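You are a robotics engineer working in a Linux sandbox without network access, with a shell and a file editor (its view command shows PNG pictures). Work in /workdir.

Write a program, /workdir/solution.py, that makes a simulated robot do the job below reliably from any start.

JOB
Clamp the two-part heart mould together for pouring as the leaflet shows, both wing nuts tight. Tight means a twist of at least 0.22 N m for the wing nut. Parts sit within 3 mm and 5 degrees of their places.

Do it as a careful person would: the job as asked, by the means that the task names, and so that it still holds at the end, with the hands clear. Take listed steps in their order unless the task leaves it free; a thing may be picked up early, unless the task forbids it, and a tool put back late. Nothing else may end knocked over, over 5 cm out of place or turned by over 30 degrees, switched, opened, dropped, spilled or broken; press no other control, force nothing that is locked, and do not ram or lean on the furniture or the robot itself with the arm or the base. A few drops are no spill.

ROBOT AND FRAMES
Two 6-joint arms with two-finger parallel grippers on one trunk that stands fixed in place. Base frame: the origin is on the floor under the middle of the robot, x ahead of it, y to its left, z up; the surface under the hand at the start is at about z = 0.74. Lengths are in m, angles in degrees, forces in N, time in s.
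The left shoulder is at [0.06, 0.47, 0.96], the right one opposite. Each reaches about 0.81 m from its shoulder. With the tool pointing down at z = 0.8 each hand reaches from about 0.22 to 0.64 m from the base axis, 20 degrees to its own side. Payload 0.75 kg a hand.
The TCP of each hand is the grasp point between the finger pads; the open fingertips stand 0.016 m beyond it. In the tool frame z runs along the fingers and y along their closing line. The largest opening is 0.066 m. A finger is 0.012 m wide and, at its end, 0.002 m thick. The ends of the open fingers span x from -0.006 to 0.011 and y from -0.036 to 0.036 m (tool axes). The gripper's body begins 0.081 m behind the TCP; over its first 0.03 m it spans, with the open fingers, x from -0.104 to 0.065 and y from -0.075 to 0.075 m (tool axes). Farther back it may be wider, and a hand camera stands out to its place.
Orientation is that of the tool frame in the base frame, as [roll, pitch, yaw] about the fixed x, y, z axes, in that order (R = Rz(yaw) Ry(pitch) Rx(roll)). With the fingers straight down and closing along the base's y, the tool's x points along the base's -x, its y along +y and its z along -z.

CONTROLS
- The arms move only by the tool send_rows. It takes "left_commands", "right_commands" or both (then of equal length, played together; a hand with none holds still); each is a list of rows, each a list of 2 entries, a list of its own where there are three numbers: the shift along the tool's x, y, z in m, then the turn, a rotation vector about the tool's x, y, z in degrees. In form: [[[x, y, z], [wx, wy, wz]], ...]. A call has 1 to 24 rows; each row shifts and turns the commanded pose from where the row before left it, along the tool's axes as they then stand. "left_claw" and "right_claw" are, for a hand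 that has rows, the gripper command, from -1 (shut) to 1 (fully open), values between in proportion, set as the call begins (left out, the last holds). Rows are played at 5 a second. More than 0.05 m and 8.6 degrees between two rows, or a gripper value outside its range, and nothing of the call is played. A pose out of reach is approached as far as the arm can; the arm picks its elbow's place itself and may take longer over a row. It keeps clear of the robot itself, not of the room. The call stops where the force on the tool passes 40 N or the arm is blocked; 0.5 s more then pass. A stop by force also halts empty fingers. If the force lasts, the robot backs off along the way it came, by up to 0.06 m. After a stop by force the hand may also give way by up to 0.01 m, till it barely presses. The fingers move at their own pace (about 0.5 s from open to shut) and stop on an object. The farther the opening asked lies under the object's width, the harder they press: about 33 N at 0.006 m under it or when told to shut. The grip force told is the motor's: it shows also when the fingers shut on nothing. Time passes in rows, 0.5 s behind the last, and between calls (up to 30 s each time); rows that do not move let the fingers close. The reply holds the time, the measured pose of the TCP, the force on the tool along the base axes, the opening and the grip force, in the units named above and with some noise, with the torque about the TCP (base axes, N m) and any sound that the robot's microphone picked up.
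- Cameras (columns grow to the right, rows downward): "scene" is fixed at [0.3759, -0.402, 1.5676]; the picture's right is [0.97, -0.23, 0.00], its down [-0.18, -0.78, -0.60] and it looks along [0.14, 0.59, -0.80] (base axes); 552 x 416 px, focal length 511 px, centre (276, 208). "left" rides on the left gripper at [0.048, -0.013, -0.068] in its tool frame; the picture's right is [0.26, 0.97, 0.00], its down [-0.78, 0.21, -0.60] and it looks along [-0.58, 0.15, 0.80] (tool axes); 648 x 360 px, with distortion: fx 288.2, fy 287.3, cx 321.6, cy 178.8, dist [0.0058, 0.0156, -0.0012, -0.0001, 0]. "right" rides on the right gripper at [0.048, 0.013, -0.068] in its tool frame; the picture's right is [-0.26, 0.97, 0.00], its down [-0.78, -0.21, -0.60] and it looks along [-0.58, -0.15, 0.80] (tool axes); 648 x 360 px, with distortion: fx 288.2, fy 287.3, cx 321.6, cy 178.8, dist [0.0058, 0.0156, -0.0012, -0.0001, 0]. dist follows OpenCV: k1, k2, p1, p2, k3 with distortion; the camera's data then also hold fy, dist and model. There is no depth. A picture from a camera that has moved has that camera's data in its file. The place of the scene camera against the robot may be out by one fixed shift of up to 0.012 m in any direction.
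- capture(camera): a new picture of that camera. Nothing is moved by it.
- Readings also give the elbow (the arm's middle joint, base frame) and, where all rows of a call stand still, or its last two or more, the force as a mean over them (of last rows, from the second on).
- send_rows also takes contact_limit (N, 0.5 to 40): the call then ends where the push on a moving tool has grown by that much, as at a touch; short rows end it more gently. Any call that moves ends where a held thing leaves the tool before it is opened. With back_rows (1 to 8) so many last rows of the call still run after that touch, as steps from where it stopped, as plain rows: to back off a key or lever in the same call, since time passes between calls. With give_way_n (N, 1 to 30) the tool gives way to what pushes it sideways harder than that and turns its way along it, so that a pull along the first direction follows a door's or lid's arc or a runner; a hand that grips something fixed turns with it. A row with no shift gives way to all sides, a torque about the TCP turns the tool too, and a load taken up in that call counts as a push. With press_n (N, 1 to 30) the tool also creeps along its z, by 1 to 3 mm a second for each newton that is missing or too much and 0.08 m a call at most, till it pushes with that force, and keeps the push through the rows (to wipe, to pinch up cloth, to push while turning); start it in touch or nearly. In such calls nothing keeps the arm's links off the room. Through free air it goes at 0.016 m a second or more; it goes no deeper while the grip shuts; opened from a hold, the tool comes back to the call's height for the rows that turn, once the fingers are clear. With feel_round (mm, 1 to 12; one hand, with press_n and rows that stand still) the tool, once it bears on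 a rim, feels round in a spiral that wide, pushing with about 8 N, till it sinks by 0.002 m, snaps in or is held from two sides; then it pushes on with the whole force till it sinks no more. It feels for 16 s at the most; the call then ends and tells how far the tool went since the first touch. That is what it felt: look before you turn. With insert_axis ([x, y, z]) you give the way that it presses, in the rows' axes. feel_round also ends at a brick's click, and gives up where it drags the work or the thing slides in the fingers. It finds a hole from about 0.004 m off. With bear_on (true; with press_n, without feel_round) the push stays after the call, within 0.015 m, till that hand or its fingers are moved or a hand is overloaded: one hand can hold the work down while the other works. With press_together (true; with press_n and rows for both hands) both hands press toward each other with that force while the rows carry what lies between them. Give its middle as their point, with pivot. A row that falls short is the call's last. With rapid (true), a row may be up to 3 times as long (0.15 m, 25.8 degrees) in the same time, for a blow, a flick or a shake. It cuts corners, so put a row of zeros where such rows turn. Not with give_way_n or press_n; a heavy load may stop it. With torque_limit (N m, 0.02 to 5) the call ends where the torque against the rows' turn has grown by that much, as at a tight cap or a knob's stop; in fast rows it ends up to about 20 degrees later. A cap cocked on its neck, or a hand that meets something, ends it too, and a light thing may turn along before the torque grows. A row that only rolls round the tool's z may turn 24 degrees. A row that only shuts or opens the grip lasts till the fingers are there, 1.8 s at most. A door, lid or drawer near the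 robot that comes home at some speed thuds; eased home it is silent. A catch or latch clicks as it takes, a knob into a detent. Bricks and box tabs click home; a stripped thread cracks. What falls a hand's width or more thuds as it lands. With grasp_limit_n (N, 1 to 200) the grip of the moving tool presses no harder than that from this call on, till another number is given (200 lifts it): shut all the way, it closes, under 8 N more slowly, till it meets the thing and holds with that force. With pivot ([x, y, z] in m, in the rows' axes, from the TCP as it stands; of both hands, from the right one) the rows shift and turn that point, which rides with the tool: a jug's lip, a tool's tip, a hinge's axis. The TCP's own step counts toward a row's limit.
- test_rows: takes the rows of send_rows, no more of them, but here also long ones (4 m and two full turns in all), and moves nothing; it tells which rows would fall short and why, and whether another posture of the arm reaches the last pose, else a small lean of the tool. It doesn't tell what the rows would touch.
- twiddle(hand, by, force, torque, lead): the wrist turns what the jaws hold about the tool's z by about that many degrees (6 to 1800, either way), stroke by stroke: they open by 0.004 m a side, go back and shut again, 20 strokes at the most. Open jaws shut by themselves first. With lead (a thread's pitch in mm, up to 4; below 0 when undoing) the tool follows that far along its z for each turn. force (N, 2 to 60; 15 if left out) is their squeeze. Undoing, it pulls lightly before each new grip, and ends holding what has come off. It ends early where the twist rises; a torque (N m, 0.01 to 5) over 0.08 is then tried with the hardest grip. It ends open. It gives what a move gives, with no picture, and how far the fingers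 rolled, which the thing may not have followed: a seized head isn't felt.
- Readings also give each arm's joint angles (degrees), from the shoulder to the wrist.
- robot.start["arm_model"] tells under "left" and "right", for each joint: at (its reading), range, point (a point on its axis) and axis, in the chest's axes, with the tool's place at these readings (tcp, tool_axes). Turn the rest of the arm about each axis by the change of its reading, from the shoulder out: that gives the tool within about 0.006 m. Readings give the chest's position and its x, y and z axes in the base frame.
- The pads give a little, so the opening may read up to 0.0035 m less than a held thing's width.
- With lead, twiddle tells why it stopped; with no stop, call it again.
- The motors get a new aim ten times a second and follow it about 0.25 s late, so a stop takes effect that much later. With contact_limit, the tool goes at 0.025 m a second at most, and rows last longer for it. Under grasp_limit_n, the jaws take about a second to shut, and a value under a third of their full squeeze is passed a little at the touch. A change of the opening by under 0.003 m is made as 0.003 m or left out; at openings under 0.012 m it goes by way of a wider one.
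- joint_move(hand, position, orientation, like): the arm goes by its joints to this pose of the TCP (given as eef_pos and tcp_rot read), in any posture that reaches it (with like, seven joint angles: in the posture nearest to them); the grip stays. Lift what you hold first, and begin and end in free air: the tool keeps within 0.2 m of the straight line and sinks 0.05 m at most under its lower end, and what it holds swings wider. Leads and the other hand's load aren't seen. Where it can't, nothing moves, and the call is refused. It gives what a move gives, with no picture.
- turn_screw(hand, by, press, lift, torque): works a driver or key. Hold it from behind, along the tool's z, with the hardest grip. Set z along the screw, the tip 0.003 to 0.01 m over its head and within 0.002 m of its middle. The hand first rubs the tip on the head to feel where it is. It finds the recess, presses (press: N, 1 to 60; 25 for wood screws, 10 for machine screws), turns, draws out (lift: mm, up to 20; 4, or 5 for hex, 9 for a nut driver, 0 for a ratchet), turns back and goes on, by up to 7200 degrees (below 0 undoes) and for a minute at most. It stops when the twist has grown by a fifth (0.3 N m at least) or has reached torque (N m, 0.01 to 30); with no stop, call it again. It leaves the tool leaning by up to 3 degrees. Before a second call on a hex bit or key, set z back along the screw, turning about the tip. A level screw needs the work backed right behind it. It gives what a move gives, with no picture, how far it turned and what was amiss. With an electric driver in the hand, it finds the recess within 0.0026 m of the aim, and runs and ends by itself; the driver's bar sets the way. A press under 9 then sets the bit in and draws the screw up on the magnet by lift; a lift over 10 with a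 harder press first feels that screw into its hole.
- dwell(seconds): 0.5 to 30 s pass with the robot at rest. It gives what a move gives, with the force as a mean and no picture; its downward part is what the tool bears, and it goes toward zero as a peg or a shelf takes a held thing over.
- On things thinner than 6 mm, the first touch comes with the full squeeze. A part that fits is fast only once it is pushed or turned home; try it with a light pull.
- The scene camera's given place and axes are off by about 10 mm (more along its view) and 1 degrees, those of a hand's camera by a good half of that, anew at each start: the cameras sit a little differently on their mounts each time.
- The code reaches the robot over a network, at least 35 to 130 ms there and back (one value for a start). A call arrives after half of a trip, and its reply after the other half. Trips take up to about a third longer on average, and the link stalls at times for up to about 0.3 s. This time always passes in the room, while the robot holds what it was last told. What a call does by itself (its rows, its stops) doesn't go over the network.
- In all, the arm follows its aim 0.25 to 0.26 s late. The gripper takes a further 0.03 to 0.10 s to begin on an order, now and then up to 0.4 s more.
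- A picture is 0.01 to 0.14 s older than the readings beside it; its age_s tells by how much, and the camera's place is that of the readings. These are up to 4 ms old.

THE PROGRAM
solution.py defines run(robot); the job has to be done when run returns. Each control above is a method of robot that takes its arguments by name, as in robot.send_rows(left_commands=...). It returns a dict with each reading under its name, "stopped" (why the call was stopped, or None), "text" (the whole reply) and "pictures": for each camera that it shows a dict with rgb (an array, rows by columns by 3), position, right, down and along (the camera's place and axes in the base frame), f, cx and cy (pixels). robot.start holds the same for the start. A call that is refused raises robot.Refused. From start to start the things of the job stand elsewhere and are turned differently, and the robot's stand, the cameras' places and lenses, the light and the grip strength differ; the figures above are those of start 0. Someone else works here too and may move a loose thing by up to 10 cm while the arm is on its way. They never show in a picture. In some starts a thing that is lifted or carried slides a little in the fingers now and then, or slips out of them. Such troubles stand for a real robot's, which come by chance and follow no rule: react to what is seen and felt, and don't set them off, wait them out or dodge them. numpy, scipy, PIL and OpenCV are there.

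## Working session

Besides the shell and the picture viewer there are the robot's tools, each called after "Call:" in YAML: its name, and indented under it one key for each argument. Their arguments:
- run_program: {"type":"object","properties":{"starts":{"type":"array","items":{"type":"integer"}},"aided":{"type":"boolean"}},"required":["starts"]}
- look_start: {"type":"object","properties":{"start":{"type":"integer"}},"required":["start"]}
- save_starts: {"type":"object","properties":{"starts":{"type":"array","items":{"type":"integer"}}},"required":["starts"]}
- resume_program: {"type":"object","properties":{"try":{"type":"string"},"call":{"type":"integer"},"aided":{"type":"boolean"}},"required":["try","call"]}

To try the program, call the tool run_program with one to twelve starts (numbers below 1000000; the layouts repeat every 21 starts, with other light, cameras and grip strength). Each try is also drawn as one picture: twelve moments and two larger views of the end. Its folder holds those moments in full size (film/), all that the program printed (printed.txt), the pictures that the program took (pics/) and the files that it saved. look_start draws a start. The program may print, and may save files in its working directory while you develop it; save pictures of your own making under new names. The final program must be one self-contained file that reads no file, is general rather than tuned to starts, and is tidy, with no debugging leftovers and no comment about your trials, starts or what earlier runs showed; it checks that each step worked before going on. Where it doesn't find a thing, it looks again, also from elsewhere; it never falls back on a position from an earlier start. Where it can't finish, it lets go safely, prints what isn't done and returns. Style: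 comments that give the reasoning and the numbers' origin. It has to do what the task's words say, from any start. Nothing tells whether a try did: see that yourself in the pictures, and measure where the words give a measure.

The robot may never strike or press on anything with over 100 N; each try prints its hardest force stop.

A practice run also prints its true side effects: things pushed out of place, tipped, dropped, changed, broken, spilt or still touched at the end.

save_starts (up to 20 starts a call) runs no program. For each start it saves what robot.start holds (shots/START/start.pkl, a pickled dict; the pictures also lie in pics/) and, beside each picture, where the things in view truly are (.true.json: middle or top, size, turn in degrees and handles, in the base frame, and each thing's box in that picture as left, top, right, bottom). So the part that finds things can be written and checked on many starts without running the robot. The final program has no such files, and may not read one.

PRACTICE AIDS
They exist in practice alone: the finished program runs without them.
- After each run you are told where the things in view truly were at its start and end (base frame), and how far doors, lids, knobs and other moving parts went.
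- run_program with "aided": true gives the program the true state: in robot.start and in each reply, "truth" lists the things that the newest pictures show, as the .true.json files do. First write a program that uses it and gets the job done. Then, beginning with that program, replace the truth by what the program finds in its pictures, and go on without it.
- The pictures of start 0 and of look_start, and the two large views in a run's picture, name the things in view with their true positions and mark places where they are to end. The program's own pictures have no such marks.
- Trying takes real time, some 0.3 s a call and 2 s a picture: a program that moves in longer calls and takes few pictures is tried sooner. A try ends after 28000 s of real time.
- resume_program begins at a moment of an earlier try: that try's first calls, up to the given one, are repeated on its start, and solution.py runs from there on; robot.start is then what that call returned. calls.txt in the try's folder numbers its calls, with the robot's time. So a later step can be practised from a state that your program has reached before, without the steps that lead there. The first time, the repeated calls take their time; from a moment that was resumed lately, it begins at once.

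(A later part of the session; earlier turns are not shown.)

```bash
cd /workdir/dev; cat src/f_arm.py; cat t17.py t18.py
```

```text
# ---------------------------------------------------------------- moving an arm

class Trouble(Exception):
    """A step did not work out. The job looks again and tries it anew."""


class Refusal(Trouble):
    """The robot would not make a move."""


DOWN = np.array([0, 0, -1.0])


def tool_reading(reply, hand):
    return frame(reply[hand + "_eef_pos"], Rotation.from_euler("xyz", reply[hand + "_tcp_rot"], degrees=True).as_matrix())


def camera_reading(data):
    return frame(data["position"], Rotation.from_matrix(np.c_[data["right"], data["down"], data["along"]]).as_matrix())


def shoulder_of(start, hand):
    return shift(*np.round(np.add(start["arm_model"][hand]["point"][1], start["chest position"]), 3))


def mount_of(start, hand):
    return inv(tool_reading(start, hand)) @ camera_reading(start["pictures"][hand])


def across(way, length):
    """Weights for the errors that count on a line of approach. A turn about it counts at a lever of `length`."""
    weights = np.zeros((6, 6))
    weights[:3, :3], weights[3:, 3:] = np.eye(3) - np.outer(way, way), length * np.outer(way, way) + 0.005 * np.eye(3)
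    return weights


class Arm:
    """Drives one arm by its joints, with the sag and the friction of each joint allowed for."""

    def __init__(self, robot, world, hand):
        self.robot, self.world, self.hand = robot, world, hand
        self.shoulder, self.mount = shoulder_of(robot.start, hand), mount_of(robot.start, hand)
        self.mirror = np.array([-1, 1, 1, -1, 1, -1] if hand == "left" else [1] * 6)  # how the readings count each joint
        self.read(robot.start)
        self.command = self.q

    @property
    def q(self):
        return self.world.q[self.hand]

    @property
    def tool(self):
        return self.world.where(self.hand)

    @property
    def width(self):
        return self.world.opening[self.hand]

    def band(self, q):
        return friction_band(q, 0.2 * (self.world.held(self.hand) in SOFT))

    def locate(self, tool):
        """The pose readings are finer than those of the joints, so the joint angles are taken from them."""
        q = inverse(inv(self.shoulder) @ tool)[0]
        if self.reply[self.hand + "_joint angles"][5] < 0:
            q = q * [1, 1, 1, 1, -1, 1] - np.pi * np.sign(q) * [0, 0, 0, 1, 0, 1]
        self.world.moved(self.hand, q)

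    def read(self, reply):
        self.reply = reply
        self.locate(tool_reading(reply, self.hand))
        self.world.opening[self.hand] = reply[self.hand + "_grip_width"]

    def call(self, control, **arguments):
        """Gives whether the call ran to its end."""
        try:
            self.read(getattr(self.robot, control)(**arguments))
        except self.robot.Refused as refusal:
            note("REFUSED", refusal, deg(self.q), arguments)  #D
            raise Refusal(f"{control} was refused: {refusal}") from refusal
        stopped, held = self.reply["stopped"], self.world.held(self.hand)
        if stopped:
            note("STOP", stopped)  #D
            self.command = self.q
        if held and self.width < 0.002:
            self.world.forget(held)
            raise Trouble(f"{held} slipped out")
        if stopped and (held or "passed its limit" in stopped):
            raise Trouble(stopped)
        return not stopped

    def aim(self, command, parts=2):
        """A long move that the robot refuses may still be possible in parts."""
        T, like = self.shoulder @ forward(command), np.insert(deg(command) * self.mirror, 2, 0)
        before, self.command = self.command, command
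        try:
            return self.call("joint_move", hand=self.hand, position=T[:3, 3].tolist(), like=like.tolist(),
                             orientation=Rotation.from_matrix(T[:3, :3]).as_euler("xyz", degrees=True).tolist())
        except Refusal:
            self.command = before
            if parts == 0:
                self.world.shunned += [(self.hand, command)] * 3
                raise
            self.aim((before + command) / 2, parts - 1)
            return self.aim(command, parts - 1)

    def roll(self, angle, opening, pace=23, **limits):
        """Set the fingers, then turn the last joint alone by so many degrees, `pace` of them in a row."""
        count = min(int(np.ceil(abs(angle) / pace)), 21)
        rows = [[[0, 0, 0], [0, 0, 0]]] * 3 + [[[0, 0, 0], [0, 0, angle / max(count, 1)]]] * count
        self.command = self.command + rad([0, 0, 0, 0, 0, angle])
        claw = float(np.clip(2 * opening / WIDEST - 1, -1, 1))
        return self.call("send_rows", **{self.hand + "_commands": rows, self.hand + "_claw": claw}, **limits)

    def grip(self, opening):
        if abs(self.width - opening) > 0.002:
            self.roll(0, opening)

    def look(self, survey=False):
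        """Gives the names of the things that a new picture shows."""
        self.call("dwell", seconds=0.5)  # the soft joints settle only after a move has returned
        data = self.robot.capture(camera=self.hand)["pictures"][self.hand]
        self.locate(camera_reading(data) @ inv(self.mount))
        return self.world.see(self.hand, data, survey)

    def goto(self, q):
        """A joint that is to move is sent to the edge of its friction band, the others keep their strain."""
        middle, half = self.band(q)
        way, strained = q - self.q, np.clip(self.command - self.q - middle, -half, half)
        return self.aim(q + middle + np.where(np.abs(way) > rad(0.04), np.sign(way) * half, strained))

    def joints(self, tool):
        """Joint angles for a pose in free air, drawn toward the shoulder and kept within the joints' ranges."""
        toward = np.r_[self.shoulder[:2, 3] - tool[:2, 3], 0]
        q, reach = self.world.joints_for(self.hand, shift(*np.outer(toward / np.linalg.norm(toward), np.arange(0, 0.2, 0.002))) @ tool)
        q = q[np.argmax((reach < 0.599) & (q[:, 1] < rad(68.5)))]
        return np.clip(q, rad([-170, -100, 5, -170, 3, -171]), rad([170, 68.5, 172, 170, 123, 171]))

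    def travel(self, goal):
        """Go to a pose by the lowest way that clears everything, since a slip from low down does no harm."""
        relief, name = Relief(self.world), self.world.held(self.hand)
        load = apply(self.world.pose[name], bulk(kind_of(name))) if name else np.zeros((0, 3))
        ways, start, end = [], self.q, self.joints(goal)
        for up, down in sorted(itertools.product([0, 0.03, 0.06, 0.1, 0.15, 0.22], repeat=2), key=sum):
            way = [start] + [self.joints(raised(T, dz)) for T, dz in ((self.tool, up), (goal, down)) if dz] + [end]
            legs = [relief.gap_in_passing(self.world.tool_at(self.hand, np.linspace(a, b, 25)), self.width, load)
                    for a, b in zip(way, way[1:])]
            gap = legs[1 if up else 0].min()
            if not up and not down and np.abs(end - start).max() < rad(12):  # a short step needs no more room than its ends have
                gap += max(0, 0.015 - min(legs[0][0], legs[0][-1]))
            ways.append((min(gap, 0.012), way))
            if gap >= 0.012:
                break
        gap, way = max(ways, key=lambda w: w[0])
        note("travel", len(way) - 1, round(gap, 3))  #D
        for q in way[1:]:
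            self.goto(q)

    def withdraw(self, way, distances):
        """Move along a straight line. A short first step takes up the joints' slack, which would bend the line."""
        start = self.tool
        for distance in distances:
            self.goto(self.joints(shift(*way * distance) @ start))

    def miss(self, goal, point, q=None):
        """Shift of a point of the tool from where the goal has it, and the tool's turn from the goal's."""
        return difference(self.world.tool_at(self.hand, self.q if q is None else q) @ shift(*point), goal @ shift(*point))

    def solve(self, goal, point, joints, weights):
        """The joint angles that come nearest to the goal when only some joints move."""
        q = self.q.copy()
        for _ in range(3):
            error = weights @ self.miss(goal, point, q)
            J = np.array([weights @ self.miss(goal, point, q + 1e-5 * np.eye(6)[j]) - error for j in joints]).T / 1e-5
            q[joints] -= np.linalg.lstsq(J, error, rcond=None)[0]
        return q

    def steer(self, goal, point):
        """The waist sticks and slips by a millimetre, so the wrist makes up for its small errors."""
        q = self.joints(goal)
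        if abs(q[0] - self.q[0]) < rad(0.22) and np.abs(q - self.q).max() < rad(5):
            q = np.clip(self.solve(goal, point, [1, 2, 3, 4, 5], np.diag([1, 1, 1, 0.02, 0.02, 0.02])), q - rad(3), q + rad(3))
        self.goto(q)

    def align(self, goal, point, way, tolerance, length=0.0):
        """Bring a point of the tool onto its line of approach. The wrist's joints have the finest steps."""
        weights = across(way, length)
        trace = []  #D
        for _ in range(6):
            miss = self.miss(goal, point)
            error = np.linalg.norm(weights @ miss)
            trace.append(round(error / MM, 1))  #D
            if error < tolerance:
                break
            if error > 0.003 or np.linalg.norm(miss[3:]) > rad(2):
                self.steer(shift(*way * (miss[:3] @ way)) @ goal, point)
            else:
                self.aim(self.command + self.solve(goal, point, [3, 4, 5], weights) - self.q)
        note("  align", trace)  #D

    def advance(self, goal, point, way, step, within=0.001, nudges=1):
        """Close in on a pose along a line, in measured steps. Gives the distance left where something stops the tool.

        Sent far beyond an obstacle, the soft wrist would give way sideways. So a stalled arm is only
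        nudged down, by about 2 N.
        """
        stalls, left = 0, -self.miss(goal, point)[:3] @ way
        trace = []  #D
        while left > within and stalls <= nudges:
            if stalls:
                self.aim(self.command + rad([0, 0.22, 0.12, 0, 0, 0]))
            else:
                self.steer(shift(*way * min(step - left, 0)) @ goal, point)
            before, left = left, -self.miss(goal, point)[:3] @ way
            stalls = stalls + 1 if before - left < 0.0006 else 0
            trace.append(tuple((self.miss(goal, point)[:3] / MM).round(1).tolist()))  #D
        note("  advance", trace)  #D
        return left

    def settle(self, goal, point, length, within, least, most):
        """Lower a part until it bears. Where that is on a rim, the wrist drags it to and fro until it drops in."""
        def sink(aside):
            return self.advance(shift(*aside, -0.0035) @ goal, point, DOWN, 0.003, nudges=0) - 0.0035

        lowest = left = sink([0, 0])
        drag, k = 0.001, 0
        while k < least or left > within and k < most:
            k += 1
            # Steps by the golden angle cross the middle each time, and cover a disc of 2 mm radius evenly.
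            aside, start = 0.00055 * np.sqrt(k) * np.array([np.cos(2.4 * k), np.sin(2.4 * k)]), self.miss(goal, point)[:2]
            way, spin = aside - start, 0.001 * np.sin(1.5 * k) / length if length else 0
            pulled = np.r_[aside + drag * way / np.linalg.norm(way), 0, 0, 0, spin]
            q = self.solve(nudged(goal @ shift(*point), pulled) @ shift(*-point), point, [3, 4, 5], across(DOWN, length))
            middle, half = self.band(q)
            self.aim(np.r_[self.command[:3] + rad([0, 0.015, 0]), (q + middle + np.sign(q - self.q) * half)[3:]])
            miss, before = self.miss(goal, point), left
            # The wrist yields about 1 mm to a newton, so it has to aim beyond the spot by as much as the rim drags.
            left, drag = miss[2], np.clip(drag + 0.6 * (aside - miss[:2]) @ way / np.linalg.norm(way), 0, 0.0035)
            note("  feel", aside / MM, miss[:3] / MM, round(drag / MM, 1))  #D
            if before - left > 0.001:
                left = sink(miss[:2])
            if length and left < lowest - 0.001:  # a slab that has begun to enter is worth some more
                lowest, most = left, max(most, k + 3)
        if k:  # take the wrist's strain off the part
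            self.aim(np.r_[self.command[:3], (self.q + self.band(self.q)[0])[3:]])
        return left
# nut grasps: roll of the nut, planned height of the fingertips, outcome
import glob,re,pickle,numpy as np,sys
from lib import *
rows=[]
for d in sorted(sum((glob.glob(f'/workdir/runs/{r}_start*') for r in sys.argv[1:]),[])):
    S={s[0]:s[2] for s in pickle.load(open(d+'/sees.pkl','rb'))};L=open(d+'/out.txt').read().split('\n');cur=None
    for i,l in enumerate(L):
        w=l.split()
        if len(w)<3: continue
        if w[1]=='route': cur=' '.join(w[2:4]) if w[2]=='nut' else None;rt=w
        if w[1]=='see': n=int(w[0])
        if w[1]=='advance': adv=re.findall(r'\(([^()]*)\)',l)[-1:]
        if w[1]=='width' and cur:
            W=World.__new__(World);W.__dict__=pickle.loads(S[n])
            if not W.knows(cur): continue
            T=W.where(cur);bad=any('TROUBLE' in x for x in L[i:i+5])
            rows.append((round(deg(np.arccos(T[2,2]))/10)*10,round(abs(deg(np.arcsin(T[2,0])))),rt[-1],rt[6],w[2],bad,d.split('/')[-1],w[0],adv))
import collections
C=collections.defaultdict(lambda:[0,0])
for r in rows: C[(r[0],r[1]//6*6,r[3])][r[5]]+=1
for k in sorted(C): print(k,C[k])
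for r in sorted(rows):
    if r[5]: print(*r)
# rolled nut grasps: height of the fingertip edge over the low wing's tip at closing
import glob,re,pickle,numpy as np,sys
from lib import *
np.set_printoptions(precision=1,suppress=True,linewidth=220)
rows=[]
for d in sorted(sum((glob.glob(f'/workdir/runs/{r}_start*') for r in sys.argv[1:]),[])):
    SS=pickle.load(open(d+'/sees.pkl','rb'));S={s[0]:s for s in SS};L=open(d+'/out.txt').read().split('\n');cur=None;log=None;first={}
    for i,l in enumerate(L):
        w=l.split()
        if len(w)<3: continue
        if w[1]=='route': cur=' '.join(w[2:4]) if w[2]=='nut' else None;rt=w
        if w[1]=='see': n=int(w[0])
        if w[1]=='width' and cur:
            k=first[cur]=first.get(cur,0)+1
            s=S[n];W=World.__new__(World);W.__dict__=pickle.loads(s[2]);W.views=[];W.bare=np.zeros(MAP_SIZE,bool);W.clutter=np.zeros(MAP_SIZE,np.float32)
            if not W.knows(cur) or abs(W.where(cur)[2,0])<0.2: continue
            hand=s[1];W.see(hand,{**s[3],'rgb':cv2.imdecode(s[3]['rgb'],1)});T=W.where(cur)
            log=log or {n:r for n,nm,k,r in pickle.load(open(d+'/log.pkl','rb'))}
            r=log[int(w[0])-1];sh=shift(0.06,0.47*(1 if hand=='left' else -1),0.96)
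            W.moved(hand,inverse(inv(sh)@tool_reading(r,hand))[0]);tool=W.where(hand)
            tips=apply(inv(tool)@T,np.array([[19,0,15],[-19,0,15]])*MM)*1e3;low=0 if T[2,0]<0 else 1
            corners=(apply(tool,finger(FINGER_TIP[:2],np.sign(tips[low,1]),0.037)*MM)[:,2]-TABLE)*1e3
            bad=any('TROUBLE' in x for x in L[i:i+5])
            rows.append((bad,rt[-1],k,w[2],'low',tips[low],'high',tips[1-low],'corners',corners,d.split('/')[-1],w[0]))
for r in sorted(rows,key=lambda r:(r[0],r[5][2])): print(*r)
```

```bash
cd /workdir/dev; cat src/d_world.py
```

```text
# ---------------------------------------------------------------- what is known of the world

class Seat:
    """A part's place: on which other part, where on it (mm), from what height it is guided, and with how much play."""

    def __init__(self, layer, host, x, z, entry, play, length=0):
        self.layer, self.host, self.pose = layer, host, shift(x * MM, 0, z * MM)
        self.entry, self.play, self.length = entry * MM, play, length * MM


SEATS = {
    "pink": Seat(0, "base", 0, 12, 5, 0.5, 59),
    "pin 1": Seat(0, "pink", -PIN_HOLE, 3, 11, 0.2), "pin 2": Seat(0, "pink", PIN_HOLE, 3, 11, 0.2),
    "blue": Seat(1, "pink", 0, 20, 17, 0.7, PIN_HOLE),
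    "bar": Seat(2, "base", 0, 50, 19, 0.5, STUD),
    # A loose nut sinks nearly 4 mm onto its stud, until the threads meet.
    "nut 1": Seat(3, "base", -STUD, 65.35, 4, 0.2), "nut 2": Seat(3, "base", STUD, 65.35, 4, 0.2),
    "funnel": Seat(4, "bar", 0, -10.1, 18, 0.8)}
BAR_TOP, PITCH = 58 * MM, 1.25 * MM


def spread(mm, degrees):
    """Variances of a shift and a turn, from their deviations (one or three numbers each)."""
    return np.r_[np.broadcast_to(mm, 3) * MM, rad(np.broadcast_to(degrees, 3))] ** 2


def kind_of(name):
    return name.split()[0]


def shape_of(name):
    return SHAPES[kind_of(name)]


def resting(kind, tilt, height=0.0):
    """A part tilted about its x, with its middle over the origin and its lowest point at a height."""
    shape, T = SHAPES[kind], turn(0, rad(tilt))
    return shift(0, -(T[1, :3] @ shape.middle), height - apply(T, shape.corners)[:, 2].min()) @ T


# The ways in which a part can lie: as it is used, on its side, or upside down.
RESTS = {kind: [resting(kind, tilt) for tilt in tilts] for kind, tilts in dict(
    base=[0], pink=[0], blue=[0], bar=[0], block=[0], pin=[0, 90], nut=[90, 0, 117, 180], funnel=[0, 65, 180]).items()}
AREA = dict(base=17500e-6, pink=6600e-6, blue=6600e-6, bar=8200e-6, block=7500e-6, pin=80e-6, nut=350e-6, funnel=1800e-6)  # from above
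LOOK_ALIKE = dict(tan=["brown"], brown=["tan", "orange"], orange=["brown"], brass=["orange"])
ROUND, SOFT, SLABS = ("pin", "funnel"), ("pink", "blue"), ("base", "pink", "blue", "bar", "block")
PINS, NUTS = ("pin 1", "pin 2"), ("nut 1", "nut 2")
THINGS = ("base", "pink", "blue", "bar", "block", "funnel") + PINS + NUTS + ("rest",)
WORK_AREA = np.array([[0.16, -0.52], [0.80, 0.60]])
CELL, MAP_CORNER, MAP_SIZE = 0.002, np.array([0.0, -0.7]), (480, 700)  # maps of the table: rows along x, columns along y
PADS = np.array([3.2, 0, 11]) * MM  # where a held part sits in the tool's frame

# The readings are off by a constant of each joint, a misplaced shoulder and a misplaced camera.
# What those don't explain (SLACK) changes as the arm moves. All are deviations measured over many postures.
JOINT_ERROR = rad([0.5, 0.3, 0.35, 1.8, 1.5, 2.5]) ** 2
SHOULDER_ERROR, MOUNT_ERROR, SLACK = spread([4, 3, 2], 0.3), spread(6, 0.45), spread(0.35, 0.13)
ON_TABLE, SHOVED = spread([40, 40, 0.2], [0.15, 0.15, 15]), spread([6, 6, 0.3], [0.3, 0.3, 7])
LEANING, DRAGGED = spread([0, 0, 5], [6, 6, 0]), spread([0.4, 0.4, 0], [0, 0, 0.25])
SLIPPED, ASKEW, SPUN = spread([3, 0.2, 3], [0.5, 7, 0.5]), spread(3, 5), spread(0, [0, 0, 25])
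SWUNG, PROUD = spread(0.3, [0.5, 18, 0.5]), spread([1.5, 1.5, 6], 1)  # a pin in the fingers, and at its hole
# How well the pads fix a thing, in the tool's axes. Round edges fix it less well than flat sides.
GRIPPED = {None: spread([1, 0.15, 0.4], [0.4, 1, 0.25]), "pin": spread([0.4, 0.1, 0.4], [0.5, 2.5, 0.5]),
           "nut": spread([0.8, 0.6, 0.8], [4, 5, 4]), "funnel": spread([1, 0.2, 0.6], [1, 2.5, 1])}


class World:
    """One Kalman filter over the errors of both arms and the poses of all things.

    Each node has a pose in its parent's frame (the table, a hand or another thing) and six errors.
    A sighting of a known thing thus also corrects the arm that carries the camera.
    """

    def __init__(self, shoulders, mounts):
        names = [f"{hand}{part}" for hand in HANDS for part in (" shoulder", " joints", "", " camera")] + list(THINGS)
        self.slot = {name: slice(6 * k, 6 * k + 6) for k, name in enumerate(names)}
        self.P = np.zeros((6 * len(names),) * 2)
        self.parent, self.pose = {}, {}
        self.q, self.offsets = {h: np.zeros(6) for h in HANDS}, {h: np.zeros(6) for h in HANDS}
        self.opening, self.table_colour = dict.fromkeys(HANDS, 0.066), dict.fromkeys(HANDS)
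        self.calibrated = []
        self.watched = None  # the thing being worked on, which is likelier than the others to have moved
        self.doubted = []  # (kind, place) where a closer look has not shown a thing; twice rules the place out
        self.shunned = []  # (hand, joint angles) of postures that have led to trouble
        self.misses, self.last = dict.fromkeys(THINGS, 0), {}  # pictures that lacked a thing; where a lost one was
        self.proof = dict.fromkeys(THINGS, 0.0)  # how well the best picture has borne each thing out
        self.views, self.bare, self.clutter = [], np.zeros(MAP_SIZE, bool), np.zeros(MAP_SIZE, np.float32)
        for hand in HANDS:
            self.put(hand + " shoulder", None, shoulders[hand], SHOULDER_ERROR)
            self.put(hand + " joints", hand + " shoulder", np.eye(4), JOINT_ERROR)
            self.put(hand, hand + " joints", np.eye(4), SLACK)
            self.put(hand + " camera", hand, mounts[hand], MOUNT_ERROR)

    def put(self, name, parent, pose, variances):
        self.parent[name], self.pose[name] = parent, pose
        self.P[self.slot[name]] = self.P[:, self.slot[name]] = 0
        self.loosen(name, variances)

    def disturbance(self, name, variances):
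        """Covariance of a shift and a turn.

        A held thing turns about the pads. As a nut turns, it rolls on the table, or sinks on its stud.
        """
        A, variances = np.eye(6), variances * np.ones(6)
        if name in THINGS and self.parent[name] in HANDS:
            A[:3, 3:] = np.cross(np.eye(3), self.pose[name][:3, 3] - PADS).T
        A[2, 5] += self.on_stud(name) * PITCH / (2 * np.pi)
        roll = np.r_[0, 0, 0, self.pose[name][:2, 2], 0] * (name in NUTS and self.parent[name] is None)
        return A * variances @ A.T + 4 * variances[5] * np.outer(roll, roll)

    def loosen(self, name, variances):
        self.P[self.slot[name], self.slot[name]] += self.disturbance(name, variances)

    def forget(self, name):
        """What sits on a forgotten thing comes back with it."""
        self.last[name], self.misses[name], self.proof[name] = self.where(name), 0, 0.0
        del self.parent[name], self.pose[name]

    def doubt(self, name):
        """Forget a thing that may never have been where it seemed."""
        if self.knows(name):
            self.forget(name)
        if name in self.last:
            self.doubted.append((kind_of(name), self.last[name][:2, 3]))

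    def knows(self, name):
        return name is None or name in self.pose and self.knows(self.parent[name])

    def things(self):
        return [name for name in THINGS if self.knows(name)]

    def held(self, hand):
        return next((name for name in THINGS if self.parent.get(name) == hand), None)

    def stack(self):
        """The slabs of the mould so far, from the bottom up."""
        return ["base"] + [name for name in ("pink", "blue", "bar") if self.parent.get(name) == SEATS[name].host]

    def state(self):
        return dict(self.parent), dict(self.pose), dict(self.offsets), self.P.copy()

    def restore(self, state):
        self.parent, self.pose, self.offsets, self.P = map(copy.copy, state)

    def on_stud(self, name):
        return name in NUTS and self.parent.get(name) == "base"

    def shape(self, name):
        """The silicone halves give by 2 mm in a grip."""
        return shape_of(name).squeezed(53.9 * MM) if name in SOFT and self.parent[name] in HANDS else shape_of(name)

    def locate(self, name):
        """Pose in the base frame, and how the errors move it (as a twist about the frame's origin)."""
        if name is None:
            return np.eye(4), np.zeros((6, len(self.P)))
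        T, J = self.locate(self.parent[name])
        if name.endswith("joints"):
            hand = name.split()[0]
            q = self.q[hand] + self.offsets[hand]
            tool, shoulder = T @ forward(q), T[:3, 3]
            arm = T @ turn(2, q[0])
            elbow, wrist = arm @ turn(1, q[1] + KNEE) @ shift(z=UPPER), tool @ shift(z=-HAND) @ turn(2, -q[5])
            axes = np.array([arm[:3, 2], arm[:3, 1], arm[:3, 1], (arm @ turn(1, q[1] + q[2]))[:3, 2], wrist[:3, 1], wrist[:3, 2]])
            J[:, self.slot[name]] = np.c_[np.cross([shoulder, shoulder, elbow[:3, 3]] + [wrist[:3, 3]] * 3, axes), axes].T
            return tool, J
        R, T = T[:3, :3], T @ self.pose[name]
        J[:, self.slot[name]] = np.block([[R, np.cross(T[:3, 3], R.T).T], [np.zeros((3, 3)), R]])
        return T, J

    def where(self, name):
        return self.locate(name)[0]

    def relative(self, viewer, name):
        """A node's pose in another's frame, and how the errors nudge it."""
        (A, JA), (B, JB) = self.locate(viewer), self.locate(name)
        J = JB - JA
        return inv(A) @ B, np.vstack([A[:3, :3].T @ (J[:3] + np.cross(J[3:].T, B[:3, 3]).T), A[:3, :3].T @ J[3:]])

    def attach(self, name, parent):
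        """Let a thing move with another parent from now on, where it is."""
        pose, J = self.relative(parent, name)
        F = np.eye(len(self.P))
        F[self.slot[name]] = J
        self.P, self.parent[name], self.pose[name] = F @ self.P @ F.T, parent, pose

    def clamp(self, name, hand):
        """The shut pads have centred a thing between them and turned it flush with them. A nut's wing tips stick as they are."""
        self.attach(name, hand)
        R = self.pose[name][:3, :3]
        across = {"nut": np.eye(3)[1], **dict.fromkeys(ROUND, [0, 1, 0] - R[1, 2] * R[:, 2])}.get(kind_of(name), R[:, 1])
        axis = np.cross(across / np.linalg.norm(across), [0, np.sign(across[1]), 0])
        flush = twist(np.r_[PADS, axis / np.sinc(np.arcsin(np.linalg.norm(axis)) / np.pi)]) @ shift(*-PADS) @ self.pose[name]
        flush[1, 3] = 0
        index = np.arange(len(self.P))[self.slot[name]][[1, 3, 5]]
        self.pose[name], self.P[index], self.P[:, index] = flush, 0, 0
        self.loosen(name, GRIPPED.get(kind_of(name), GRIPPED[None]))

    def moved(self, hand, q):
        keep, slot = np.exp(-np.linalg.norm(q - self.q[hand]) / 0.4), self.slot[hand]
        self.q[hand], self.pose[hand] = q, twist(untwist(self.pose[hand]) * keep)
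        self.P[slot] *= keep
        self.P[:, slot] *= keep
        self.loosen(hand, SLACK * (1 - keep**2))

    def joints_for(self, hand, tool):
        """The joint readings at which the tool truly has these poses, and the wrist's reach there."""
        q, reach = inverse(inv(self.pose[hand + " shoulder"]) @ tool @ inv(self.pose[hand]))
        return q - self.offsets[hand], reach

    def tool_at(self, hand, q):
        return self.pose[hand + " shoulder"] @ forward(q + self.offsets[hand]) @ self.pose[hand]

    def fuse(self, camera, name, sighting, floor):
        """Iterated Kalman update. `floor` is the error of a sighting that no number of edges averages out."""
        soften = np.linalg.inv(np.eye(6) + sighting.information @ floor)
        information, pull = soften @ sighting.information, soften @ sighting.pull
        poses, offsets, x = dict(self.pose), dict(self.offsets), np.zeros(len(self.P))
        for _ in range(3):
            pose, J = self.relative(camera, name)
            gain = self.P @ J.T @ np.linalg.inv(np.eye(6) + information @ J @ self.P @ J.T)
            x = gain @ (pull + information @ (difference(sighting.pose, pose) + J @ x))
            self.pose = {n: nudged(T, x[self.slot[n]]) for n, T in poses.items()}
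            self.offsets = {h: offsets[h] + x[self.slot[h + " joints"]] for h in HANDS}
        self.P -= gain @ information @ J @ self.P
        self.P = (self.P + self.P.T) / 2

    # ------------------------------------------------------------ looking

    def see(self, hand, data, survey=False):
        """Update everything that a picture shows and search it for what is missing. Gives the names of what it shows."""
        picture, camera = Picture(data, self.table_colour[hand]), hand + " camera"
        self.table_colour[hand] = picture.table_colour
        self.picture, picture.sightings = picture, {}  #D
        if not self.held(hand):
            self.calibrate(picture, hand)
        picture.hide_fingers(inv(self.pose[camera]), self.opening[hand])
        self.follow_mould(picture, camera)
        shown = [name for name in self.things() if shape_of(name).colour and self.knows(name) and self.follow(picture, camera, name)]
        shown += [name for name in THINGS[:-1] if name not in self.pose and self.discover(picture, camera, name)]
        if survey:
            # A poor fit may be a look-alike, so the search for a better one goes on.
            shown += [name for name in THINGS[:-1] if 0 < self.proof[name] < 0.8 and self.parent[name] is None
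                      and self.discover(picture, camera, name)]
            self.views.append((hand, self.q[hand], picture))
            picture.keep_only("table")
        return shown

    def chart(self):
        """Map the unknown things: wherever the survey's pictures show neither bare table nor a known thing."""
        in_view = np.zeros(MAP_SIZE, bool)
        for hand, q, picture in self.views:
            eye, bare = inv(self.tool_at(hand, q) @ self.pose[hand + " camera"]), (picture.colours["table"] > 0.5).astype(np.uint8)
            known = np.zeros_like(bare)
            for name in self.things():
                for V, _ in shape_of(name).pieces:
                    picture.paint(known, apply(eye @ self.where(name), V), 1)
            cells = np.moveaxis(np.indices(MAP_SIZE), 0, -1) * CELL + MAP_CORNER
            points = apply(eye, np.dstack([cells, np.full(MAP_SIZE, TABLE)]))
            pixels = picture.project(points)
            seen = (picture.sample(picture.clear, pixels) > 0.99) & (points[..., 2] > 0)
            self.bare |= seen & (picture.sample(bare | cv2.dilate(known, np.ones((7, 7))), pixels) > 0)
            in_view |= seen
        # Specks of paint are no obstacle. The rest is taken as 40 mm high at its edge, and as steep as the leaflet.
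        taken = cv2.morphologyEx((~self.bare).astype(np.uint8), cv2.MORPH_OPEN, np.ones((5, 5)))
        inside = cv2.distanceTransform(taken, cv2.DIST_L2, 5) * CELL
        in_view[:round(0.22 / CELL)] = False
        self.clutter = (taken * np.minimum(0.04 + 1.8 * inside * in_view, 0.28)).astype(np.float32)
        self.clutter[:round(0.18 / CELL)] = 0.1  # the robot's own platform

    def sight(self, picture, camera, name, shape, upset=None):
        """The best fit of a node within what is known of its pose, widened by an upset: (thing, further variances)."""
        expected, J = self.relative(camera, name)
        pixel = np.linalg.norm(expected[:3, 3]) / picture.f[0]
        floor = np.diag(spread(0.2 * pixel / MM, 0.12))
        doubt = J @ self.P @ J.T + floor
        if upset:
            doubt += J[:, self.slot[upset[0]]] @ self.disturbance(*upset) @ J[:, self.slot[upset[0]]].T
        others = self.neighbours(camera, name) if name in THINGS else ()
        root = np.linalg.cholesky(doubt)
        blur = (np.linalg.norm(root[:3]) + shape.radius * np.linalg.norm(root[3:])) / pixel / 3
        start, rng = expected, np.random.default_rng(0)
        while blur > 0.8:  # narrow the search down, from blurred colour maps to sharp ones
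            tries = nudged(start, np.vstack([np.zeros(6), rng.normal(size=(500, 6)) @ root.T]))
            start = tries[outline_scores(picture, shape, tries, np.clip(round(blur), 1, 6), others).argmax()]
            root, blur = root / 3, blur / 3
        sighting = Sighting(picture, shape, expected, doubt, others, start)
        if upset:  # that search may overshoot a small slip
            sighting = max(sighting, Sighting(picture, shape, expected, doubt, others, reaches=(5, 3, 2)), key=lambda s: s.hits)
        sighting.floor = floor
        return sighting

    def neighbours(self, camera, name):
        """The things that may hide a part of this one."""
        eye, out = inv(self.where(camera)), []
        middle = apply(eye @ self.where(name), shape_of(name).middle[None])[0]
        for other in self.things():
            if other != name and shape_of(other).colour:
                T = eye @ self.where(other)
                centre = apply(T, shape_of(other).middle[None])[0]
                nearest = middle * np.clip(centre @ middle / (middle @ middle), 0, 1)
                if np.linalg.norm(centre - nearest) < shape_of(name).radius + shape_of(other).radius:
                    # A pin shows down to the floor of its heart.
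                    out.append((self.shape(other), T @ shift(z=-6 * MM * (name in PINS and other == "pink"))))
        return out

    def calibrate(self, picture, hand):
        """The fingers in the picture tell where the camera sits on the hand."""
        case = hand, round(self.opening[hand], 2)
        if self.calibrated.count(case) >= 3:  # more pictures at one opening would tell nothing new
            return
        sighting = self.sight(picture, hand + " camera", hand, finger_edges(self.opening[hand]))
        if sighting.support > 0.7 and sighting.surprise < 40:
            self.calibrated.append(case)
            self.fuse(hand + " camera", hand, sighting, sighting.floor)

    def framed(self, picture, camera, name):
        middle = apply(self.relative(camera, name)[0], shape_of(name).middle[None])[0]
        margin = (shape_of(name).radius + 0.02) / max(middle[2], 0.01) * picture.f
        return middle[2] > 0.03 and (np.abs(picture.project(middle) - picture.centre) < picture.centre + margin).all()

    def follow_mould(self, picture, camera):
        """A push moves the whole mould. Where it fits badly, each of its slabs may tell how far, and all of them judge that."""
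        slabs = [name for name in self.stack() if self.knows(name) and self.framed(picture, camera, name)]

        def agreement():
            sightings = [self.sight(picture, camera, name, shape_of(name)) for name in slabs]
            return sum(s.hits for s in sightings), sum(s.count for s in sightings)

        hits, count = agreement()
        if hits < 0.4 * count:
            enough, before, best = 1.7 * hits + 45, self.state(), self.state()  # more than a single edge could give
            for name in slabs:
                sighting = self.sight(picture, camera, name, shape_of(name), ("base", SHOVED))
                if sighting.trusted():
                    self.loosen("base", SHOVED)
                    self.fuse(camera, name, sighting, sighting.floor)
                    hits, count = agreement()
                    if hits > max(enough, 0.5 * count):
                        enough, best = hits, self.state()
                        note("  shoved", name, round(hits), count)  #D
                    self.restore(before)
            self.restore(best)

    def mistakable(self, camera, name):
        """A pin's hole can pass for the pin seen end on, and for the tip of one that is held close over it."""
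        if name not in PINS or not self.knows("pink"):
            return False
        if self.parent[name] in HANDS:
            return (np.abs(self.relative("pink", name)[0][:3, 3]) < [0.045, 0.015, 0.031]).all()
        eye = self.relative(name, camera)[0][:3, 3] - shape_of(name).middle
        return self.parent[name] == "pink" and eye[2] > np.cos(rad(14)) * np.linalg.norm(eye)

    def follow(self, picture, camera, name):
        shape, parent, watched = self.shape(name), self.parent[name], name == self.watched
        if not self.framed(picture, camera, name) or self.mistakable(camera, name):
            return False
        sighting = other = self.sight(picture, camera, name, shape)
        if sighting.support < (0.9 if watched else 0.6) or sighting.surprise > 30:
            # Beside the place where it is expected, try one that a push or a slip may have left it in.
            in_hand, at_seat = (SWUNG, PROUD) if name in PINS else (SLIPPED, SPUN if self.on_stud(name) else ASKEW)
            upset = in_hand if parent in HANDS else at_seat if parent else SHOVED
            other = self.sight(picture, camera, name, shape, (name, upset))
            better = other.hits > (1.12 if watched and upset is not PROUD else 1.4) * sighting.hits + 6 or sighting.surprise > 30
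            if better and other.trusted() and (watched or other.support > 0.75 and other.in_view > 0.5):
                sighting = other
                self.loosen(name, upset)
                note("  upset", name)  #D
        picture.sightings[name] = sighting  #D
        absent = sighting.count > 30 and sighting.in_view > 0.35 and max(sighting.support, other.support) < 0.3
        # The edges of a heart and of its hole bear out up to half of a pin that isn't there.
        shown = sighting.trusted() and (sighting.support > 0.6 or name not in PINS or parent != "pink")
        if shown:
            if watched or sighting.support > 0.6:
                self.fuse(camera, name, sighting, sighting.floor)
            self.misses[name], self.proof[name] = 0, max(self.proof[name], sighting.score())
        elif (parent is None or name in PINS and parent not in HANDS) and absent:
            self.misses[name] += 1
            if self.misses[name] == 2:
                self.forget(name)
        return shown

    def perches(self, name):
        """The free places on other things where this one fits: (that thing, pose on it, variances)."""
        places, snug = [], spread([0.5, 0.5, 0.3], 1)
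        if name in PINS:  # the holes at either end of the block
            places += [("block", shift(x * MM, 0, 8 * MM), snug) for x in (-45, -5, 5, 45)]
        if name in NUTS and name in self.last:  # anywhere along its stud
            places += [("base", SEATS[name].pose @ shift(z=z * MM) @ turn(2, rad(yaw)), spread([0.4, 0.4, 1.5], [4 * (z > 0)] * 2 + [9]))
                       for z, yaw in grid([3, 0, -3, -6], np.arange(0, 180, 20))]
        elif name in SEATS and name in self.last:
            places += [(SEATS[name].host, SEATS[name].pose, snug)]
        taken = [self.where(other)[:3, 3] for other in self.things() if kind_of(other) == kind_of(name)]
        places = [(place, (self.where(place[0]) @ place[1])[:3, 3]) for place in places if self.knows(place[0])]
        # An empty hole can pass for a pin seen end on, so a lost thing is only sought on perches near where it was.
        return [place for place, point in places if all(np.linalg.norm(point - other) > 0.02 for other in taken)
                and (name not in self.last or np.linalg.norm(point[:2] - self.last[name][:2, 3]) < 0.12)]

    def patches(self, picture, camera, colour):
        """Size in pixels and line of sight of each patch of a colour that no known thing explains."""
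        eye, mask = self.where(camera), (picture.colours[colour] * picture.clear > 0.55).astype(np.uint8)
        for other in self.things():
            if shape_of(other).colour in (colour, *LOOK_ALIKE.get(colour, ())):
                for V, _ in shape_of(other).pieces:
                    picture.paint(mask, apply(inv(eye) @ self.where(other), V), 0)
        _, _, stats, centres = cv2.connectedComponentsWithStats(cv2.morphologyEx(mask, cv2.MORPH_CLOSE, np.ones((3, 3))))
        rays = np.c_[(centres - picture.centre) / picture.f, np.ones(len(centres))] @ eye[:3, :3].T
        return [(area, ray) for area, ray in zip(stats[1:, cv2.CC_STAT_AREA], rays[1:]) if ray[2] < -0.3 and area > 20]

    def floors(self, name, eye, ray):
        """Heights over the table of what a thing on this line of sight may lie on. Only one that has been moved leaves its own."""
        if name in self.stack()[1:]:
            return [dict(pink=12, blue=32, bar=50)[name] * MM]
        heights = [12 * MM * (name == "bar")]
        if name in self.last:
            heights += [0.0] * (name == "bar")
            for other in filter(self.knows, SLABS):
                T, V = self.where(other), shape_of(other).pieces[0][0]
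                top = apply(T, V)[:, 2].max()
                point = apply(inv(T), (eye + (top - eye[2]) / ray[2] * ray)[None])[0]
                if (np.abs(point[:2]) < V[:, :2].max(0) + 0.01).all():
                    heights += [top - TABLE] + [top - TABLE - 6 * MM] * (other == "pink")  # in a heart
        return heights

    def ruled_out(self, name, place):
        """Where a loose thing isn't sought. The leaflet, which is clutter on the map, has pictures of all parts, and a nut at a stud isn't loose."""
        studs = [(self.where("base") @ SEATS[nut].pose)[:2, 3] for nut in NUTS if name in NUTS and self.knows("base")]
        return ((place < WORK_AREA[0]).any() or (place > WORK_AREA[1]).any() or any(np.linalg.norm(place - stud) < 0.011 for stud in studs)
                or name in self.last and place[0] > 0.22 and self.clutter[tuple(((place - MAP_CORNER) / CELL).astype(int))] > 0.05
                or sum(kind == kind_of(name) and np.linalg.norm(place - other) < 0.03 for kind, other in self.doubted) > 1)

    def lying(self, picture, camera, name):
        """The likeliest ways in which a thing may lie at the unexplained patches of its colour."""
        kind, shape, eye, guesses = kind_of(name), shape_of(name), self.where(camera), []
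        for area, ray in self.patches(picture, camera, shape.colour):
            for floor, rest in itertools.product(self.floors(name, eye[:3, 3], ray), RESTS[kind]):
                upright = rest[2, 2] ** 2 > 0.99
                height = apply(rest, shape.middle[None])[0, 2] * (1 + (upright and kind == "pin"))  # only a pin's top has its colour
                depth = (TABLE + floor + height - eye[2, 3]) / ray[2]
                place, pixel = (eye[:3, 3] + depth * ray)[:2], depth / picture.f[0]
                if not 0.3 < area * pixel**2 / AREA[kind] < 3.5 or self.ruled_out(name, place):
                    continue
                blur = np.clip(round(AREA[kind] ** 0.5 / pixel / 13), 1, 6)
                places = place + grid(*[[0, -1, 1, -2, 2, -3, 3]] * 2) * 1.3 * blur * pixel
                for yaw in [0] if upright and kind in ROUND else np.arange(0, 180 if upright else 360, 7.5 if upright else 15):
                    poses = on_table(*places.T, rad(yaw)) @ raised(rest, floor)
                    scores = outline_scores(picture, shape, inv(eye) @ poses, blur, against=None if floor else "table")
                    guesses.append((scores.max() * (1 if rest is RESTS[kind][0] else 0.85), floor, poses[scores.argmax()]))
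        # What has fallen onto something may lean on it.
        return [(None, pose, ON_TABLE / [64, 64, 1, 1, 1, 9] + LEANING * (name in self.last and (floor > 0 or name == "bar")))
                for score, floor, pose in sorted(guesses, key=lambda guess: -guess[0])[:4] if score > 0.2]

    def discover(self, picture, camera, name):
        """Search a picture for a thing. The base is sought by the slab on top of it."""
        best, before, face = None, self.state(), self.stack()[-1] if name == "base" else name
        for parent, pose, variances in self.perches(name) + self.lying(picture, camera, face):
            if face != name:
                pose, variances = raised(pose, TABLE - pose[2, 3]), ON_TABLE / [64, 64, 1, 1, 1, 9]
            if name in SLABS and name in self.last and (self.where(parent) @ pose)[:3, 0] @ self.last[name][:3, 0] < 0:
                pose = pose @ HALF_TURN  # so that what sits on it stays at the same end
            self.put(name, parent, pose, variances)
            sighting = self.sight(picture, camera, face, shape_of(face))
            usual = parent or abs(pose[2, 2] - RESTS[kind_of(name)][0][2, 2]) < 0.1
            score = sighting.score() + 0.05 * bool(parent) - 0.12 * (not usual)
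            enough = best[0] if best else max(0.55, self.proof[name] + 0.1)
            if sighting.trusted() and sighting.in_view > (0.35 if parent else 0.7) and score > enough and not self.mistakable(camera, name):
                best = score, sighting, parent, pose, variances
        self.restore(before)
        if best is None or best[2] and best[1].support < (0.6 if name in NUTS else 0.72):
            return False
        self.proof[name], sighting, parent, pose, variances = best
        self.put(name, parent, pose, variances if parent else np.maximum(variances, ON_TABLE))
        self.fuse(camera, face, sighting, sighting.floor)
        picture.sightings[face] = sighting  #D
        note("  found", name, round(self.proof[name], 2), self.where(name)[:3, 3].round(3))  #D
        if name == "bar" and name not in self.last:
            self.put("rest", name, shift(z=-12 * MM), spread(0.1, 0.1))
            self.attach("rest", None)
        return True
```

```bash
cd /workdir/dev; cat src/b_models.py; OMP_NUM_THREADS=1 timeout 550 python t18.py 039 040 041 042 043 044 2>&1 | tail -50
```

```text
# ---------------------------------------------------------------- shapes
# Sizes are in mm, measured from close pictures of the parts. A part's origin is the middle of its
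# underside, x runs along its length and z up, as it sits in the finished mould.

# An edge ends the part's colour, leads into the dark, or is any contrast. Polished steel is grey only
# on the faces that mirror the room above, so the edges of a MIRROR piece are those of these faces.
OUTLINE, HOLE, SHEEN, MIRROR = range(4)


def ring(r, z, x=0.0):
    a = np.arange(24) * np.pi / 12
    r *= 1.006  # so that the polygon's sides straddle the circle
    return np.c_[x + r * np.cos(a), r * np.sin(a), np.full(24, z)]


def lathe(profile, x=0.0):
    return np.vstack([ring(r, z, x) for r, z in profile])


def rounded(length, width, r, z):
    corners = [np.c_[sx * (length / 2 - r) + r * np.cos(a), sy * (width / 2 - r) + r * np.sin(a), np.full(4, z)]
               for k, (sx, sy) in enumerate([(1, 1), (-1, 1), (-1, -1), (1, -1)])
               for a in [(k + np.linspace(0, 1, 4)) * np.pi / 2]]
    return np.vstack(corners)


def slab(length, width, r, bottom, top):
    return np.vstack([rounded(length, width, r, bottom), rounded(length, width, r, top)])


def creases(V):
    """The edges of a convex piece, each run both ways: start, end, and the normals of the faces to its left and right."""
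    hull, edges = ConvexHull(V), []
    for corners, neighbours, normal in zip(hull.simplices, hull.neighbors, hull.equations[:, :3]):
        for k, other in enumerate(hull.equations[neighbours, :3]):
            a, b, c = V[np.roll(corners, -k - 1)]
            if normal @ other < 0.9999:
                edges.append([a, b, normal, other] if np.cross(b - a, c - a) @ normal > 0 else [b, a, normal, other])
    return np.swapaxes(edges, 0, 1)


class Shape:
    """Convex pieces, each with the kind of edge its outline makes, and further lines that show."""

    def __init__(self, colour, pieces, lines=(), middle=0.0):
        self.colour = colour
        self.pieces = [(V * MM, kind) for V, kind in pieces]
        self.lines = [(V * MM, kind, np.cos(rad(within))) for V, kind, within in lines]
        self.faces = [np.unique(ConvexHull(V).equations.round(7), axis=0) for V, _ in self.pieces]
        self.creases = {k: creases(V) for k, (V, kind) in enumerate(self.pieces) if kind == MIRROR}
        self.corners = np.vstack([part[0] for part in self.pieces + self.lines])
        self.middle = np.array([0, 0, middle * MM])
        self.radius = np.linalg.norm(self.corners - self.middle, axis=1).max()

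    def squeezed(self, width):
        """The same shape, pressed together along y."""
        other, scale = copy.copy(self), [1, width / np.ptp(self.corners[:, 1]), 1]
        other.pieces, other.lines = ([(V * scale, *rest) for V, *rest in parts] for parts in (self.pieces, self.lines))
        return other


def loop(points):
    return np.vstack([points, points[:1]])


def hole(r, z, x=0.0, within=75):
    """The rim of a hole, which shows from within so many degrees of straight above."""
    return loop(ring(r, z, x))[::-1], HOLE, within


def wing(side):
    edge = [(6.7, 2.6), (11.1, 3.3), (19.2, 11.9), (18.8, 18), (16.9, 20.6), (13.9, 21.2), (10.5, 19.8), (5.9, 9.8)]
    return np.array([(side * x, y, z) for x, z in edge for y in (-1.7, 1.7)])


STUD, STUD_TOP, PIN_HOLE = 78, 69, 31  # studs and pin holes lie this far either side of the middle
FENCE = [grid(s * np.array(xs), ys, [12, 17]) for s in (-1, 1)
         for xs, ys in [([60, 63], [-32, 32]), ([30, 60], [29, 32]), ([30, 60], [-29, -32])]]
STUDS = [lathe([(3.8, 12), (3.8, STUD_TOP - 1), (2.9, STUD_TOP)], s * STUD) for s in (-1, 1)]
SHAPES = {
    # The studs and the plate's sides mirror what is round them, so only its top face is an outline.
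    "base": Shape("grey", [(V, None) for V in [slab(194, 90, 0.3, 0, 12)] + FENCE + STUDS],
                  [(loop(rounded(194, 90, 0.3, 12)), OUTLINE, 90)], middle=12),
    # The pin holes begin on the floor of the hearts, 6 mm under the top.
    "pink": Shape("pink", [(slab(118, 56, 3.5, 0, 20), OUTLINE)], [hole(3.14, 14, s * PIN_HOLE, 45) for s in (-1, 1)], 10),
    "blue": Shape("blue", [(slab(118, 56, 3.4, 0, 18), OUTLINE)],
                  [hole(3.64, 18, s * PIN_HOLE) for s in (-1, 1)] + [hole(6.27, 18)], 9),
    "bar": Shape("brown", [(slab(188, 44, 6.5, 0, 8), OUTLINE)], [hole(4.63, 8, s * STUD) for s in (-1, 1)] + [hole(7.08, 8)], 4),
    "block": Shape("tan", [(slab(150, 50, 4.4, 0, 20), OUTLINE)], middle=10),
    "rest": Shape(None, [(slab(130, 60, 1, 0, 12), None)], middle=6),
    "pin": Shape("brass", [(lathe([(2, 0), (3, 1), (3, 33), (2, 34)]), OUTLINE)], [(loop(ring(2, 34)), SHEEN, 80)], 17),
    "nut": Shape("grey", [(V, MIRROR) for V in (lathe([(8.3, 0), (6.85, 9.25)]), wing(-1), wing(1))], middle=10),
    "funnel": Shape("orange", [(lathe([(6.5, 15), (24, 40), (24, 50)]), OUTLINE), (lathe([(5.5, 0), (5.5, 15)]), OUTLINE)],
                    [hole(21.8, 50), hole(3.8, 12.5, within=24)], 30),
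}


def finger(points, side, opening):
    """Points of one finger, given from its pad outward, in the tool's frame (mm)."""
    return np.array(points, float) * [1, side, 1] + [0, side * opening / 2 / MM, 0]


# Measured from the hand cameras' pictures: the wedge of a finger, and the shelf it stands on.
FINGER_TIP = [(8.2, 0, 16.5), (-1.8, 0, 16.5), (8.2, 2, 16.5), (-1.8, 2, 16.5)]
FINGER_ROOT = [(-22, 5.5, -39.5), (-22, 20, -39.5), (16.3, 19.7, -24.5), (19, 4, -30), (-26, 6, -50), (20, 6, -50), (20, 28, -45)]
FINGER_SHELF = [(19, 6, -33), (19, 150, -33), (-10, 6, -45), (-10, 150, -45), (25, 6, -52), (25, 150, -52)]


def finger_edges(opening):
    """The three straight edges of each finger that stand out in the hand's own picture."""
    front, back, outer = np.array(FINGER_TIP[:3])
    edges = [(front, back), (back, np.array(FINGER_ROOT[0])), (np.array(FINGER_ROOT[2]), outer)]
    ends = [(a + 0.12 * (b - a), a + 0.88 * (b - a)) for a, b in edges]
    return Shape("dark", [], [(finger(e, side, opening)[::side], OUTLINE, 180) for e in ends for side in (-1, 1)])
False 65.0 1 0.0 low [-259.2 -397.6  -18.3] high [-247.6 -363.   -28.8] corners [1.4 0.1] 041_start72 144
False 65.0 2 0.0369 low [  6.1 -17.9  15.7] high [ 0.9 18.3  5.1] corners [0.8 5.1] 043_start91 524
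False 65.0 2 0.037 low [  5.9 -17.4  15.8] high [ 0.4 18.6  4.8] corners [0.5 4.8] 044_start85 464
False 70.0 2 0.0365 low [ 4.9 18.2 15.9] high [  1.  -17.9   4.8] corners [0.6 4. ] 042_start74 661
False 65.0 2 0.0367 low [ 5.7 17.8 16. ] high [  0.7 -18.4   5.5] corners [0.9 5.2] 042_start68 342
False 65.0 2 0.0366 low [  6.1 -18.1  16.1] high [ 0.7 17.9  5.2] corners [0.9 5.3] 042_start65 420
False 65.0 3 0.0363 low [ 5.9 18.7 16.1] high [  0.7 -17.3   5.2] corners [0.9 5.2] 039_start168 581
False 60.0 2 0.0366 low [ -0.1 -18.7  16.1] high [ 6.2 17.3  5.7] corners [6.1 1. ] 043_start84 558
False 60.0 3 0.0365 low [ -0.1 -18.3  16.2] high [ 6.1 17.9  6. ] corners [6.2 1.2] 042_start63 738
False 65.0 2 0.0367 low [ 6.  18.3 16.2] high [  0.7 -17.8   5.5] corners [1.  5.3] 044_start99 359
False 65.0 3 0.037 low [  5.7 -17.8  16.4] high [ 0.5 18.3  5.6] corners [1.1 5.4] 043_start86 336
False 70.0 2 0.0369 low [ 4.5 17.8 16.4] high [  0.5 -18.3   5.2] corners [0.9 4.4] 043_start95 508
False 65.0 3 0.0369 low [ 5.3 18.3 16.4] high [  0.2 -17.9   5.8] corners [1.1 5.4] 042_start79 466
False 70.0 4 0.0361 low [ 4.8 18.4 16.5] high [  0.8 -17.6   5.1] corners [1.1 4.6] 044_start96 598
False 65.0 2 0.037 low [  5.8 -17.5  16.6] high [ 0.5 18.5  5.6] corners [1.2 5.4] 039_start175 508
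False 65.0 5 0.037 low [  5.4 -17.5  16.8] high [ 0.2 18.6  6.2] corners [1.4 5.6] 043_start86 394
False 65.0 2 0.0369 low [ 4.9 17.6 17. ] high [  0.1 -18.5   6.2] corners [1.5 5.8] 043_start100 395
False 60.0 2 0.0 low [ 5.5 18.  17.1] high [ -0.3 -18.1   6.6] corners [1.6 6.6] 044_start96 531
False 65.0 2 0.0368 low [  5.3 -18.   17.5] high [ 0.1 18.   6.2] corners [1.8 6. ] 042_start64 489
False 111.0 1 0.0302 low [19.2 13.6 26.3] high [  3.5 -12.7   3.9] corners [5.6 0.7] 041_start63 92
True 76.0 1 0.0 low [11.2 15.7 15. ] high [ -5.8 -17.4   7.2] corners [1.8 4.8] 041_start70 154
True 65.0 2 0.0 low [  5.4 -17.8  15.9] high [ 0.4 18.3  4.9] corners [0.5 4.8] 039_start162 374
True 65.0 3 0.0365 low [ 6.2 18.5 16.5] high [  1.2 -17.6   5.6] corners [1.4 5.7] 039_start179 549
True 65.0 3 0.0 low [  4.9 -18.2  17.1] high [-0.2 17.9  6.4] corners [1.5 5.8] 044_start89 406
True 65.0 5 0.0 low [ 5.8 19.  17.2] high [  0.8 -17.2   6.6] corners [1.9 6.2] 044_start89 467
True 60.0 2 0.0 low [ 0.1 17.8 17.4] high [  6.6 -17.9   6.3] corners [6.6 1.5] 039_start166 406
```

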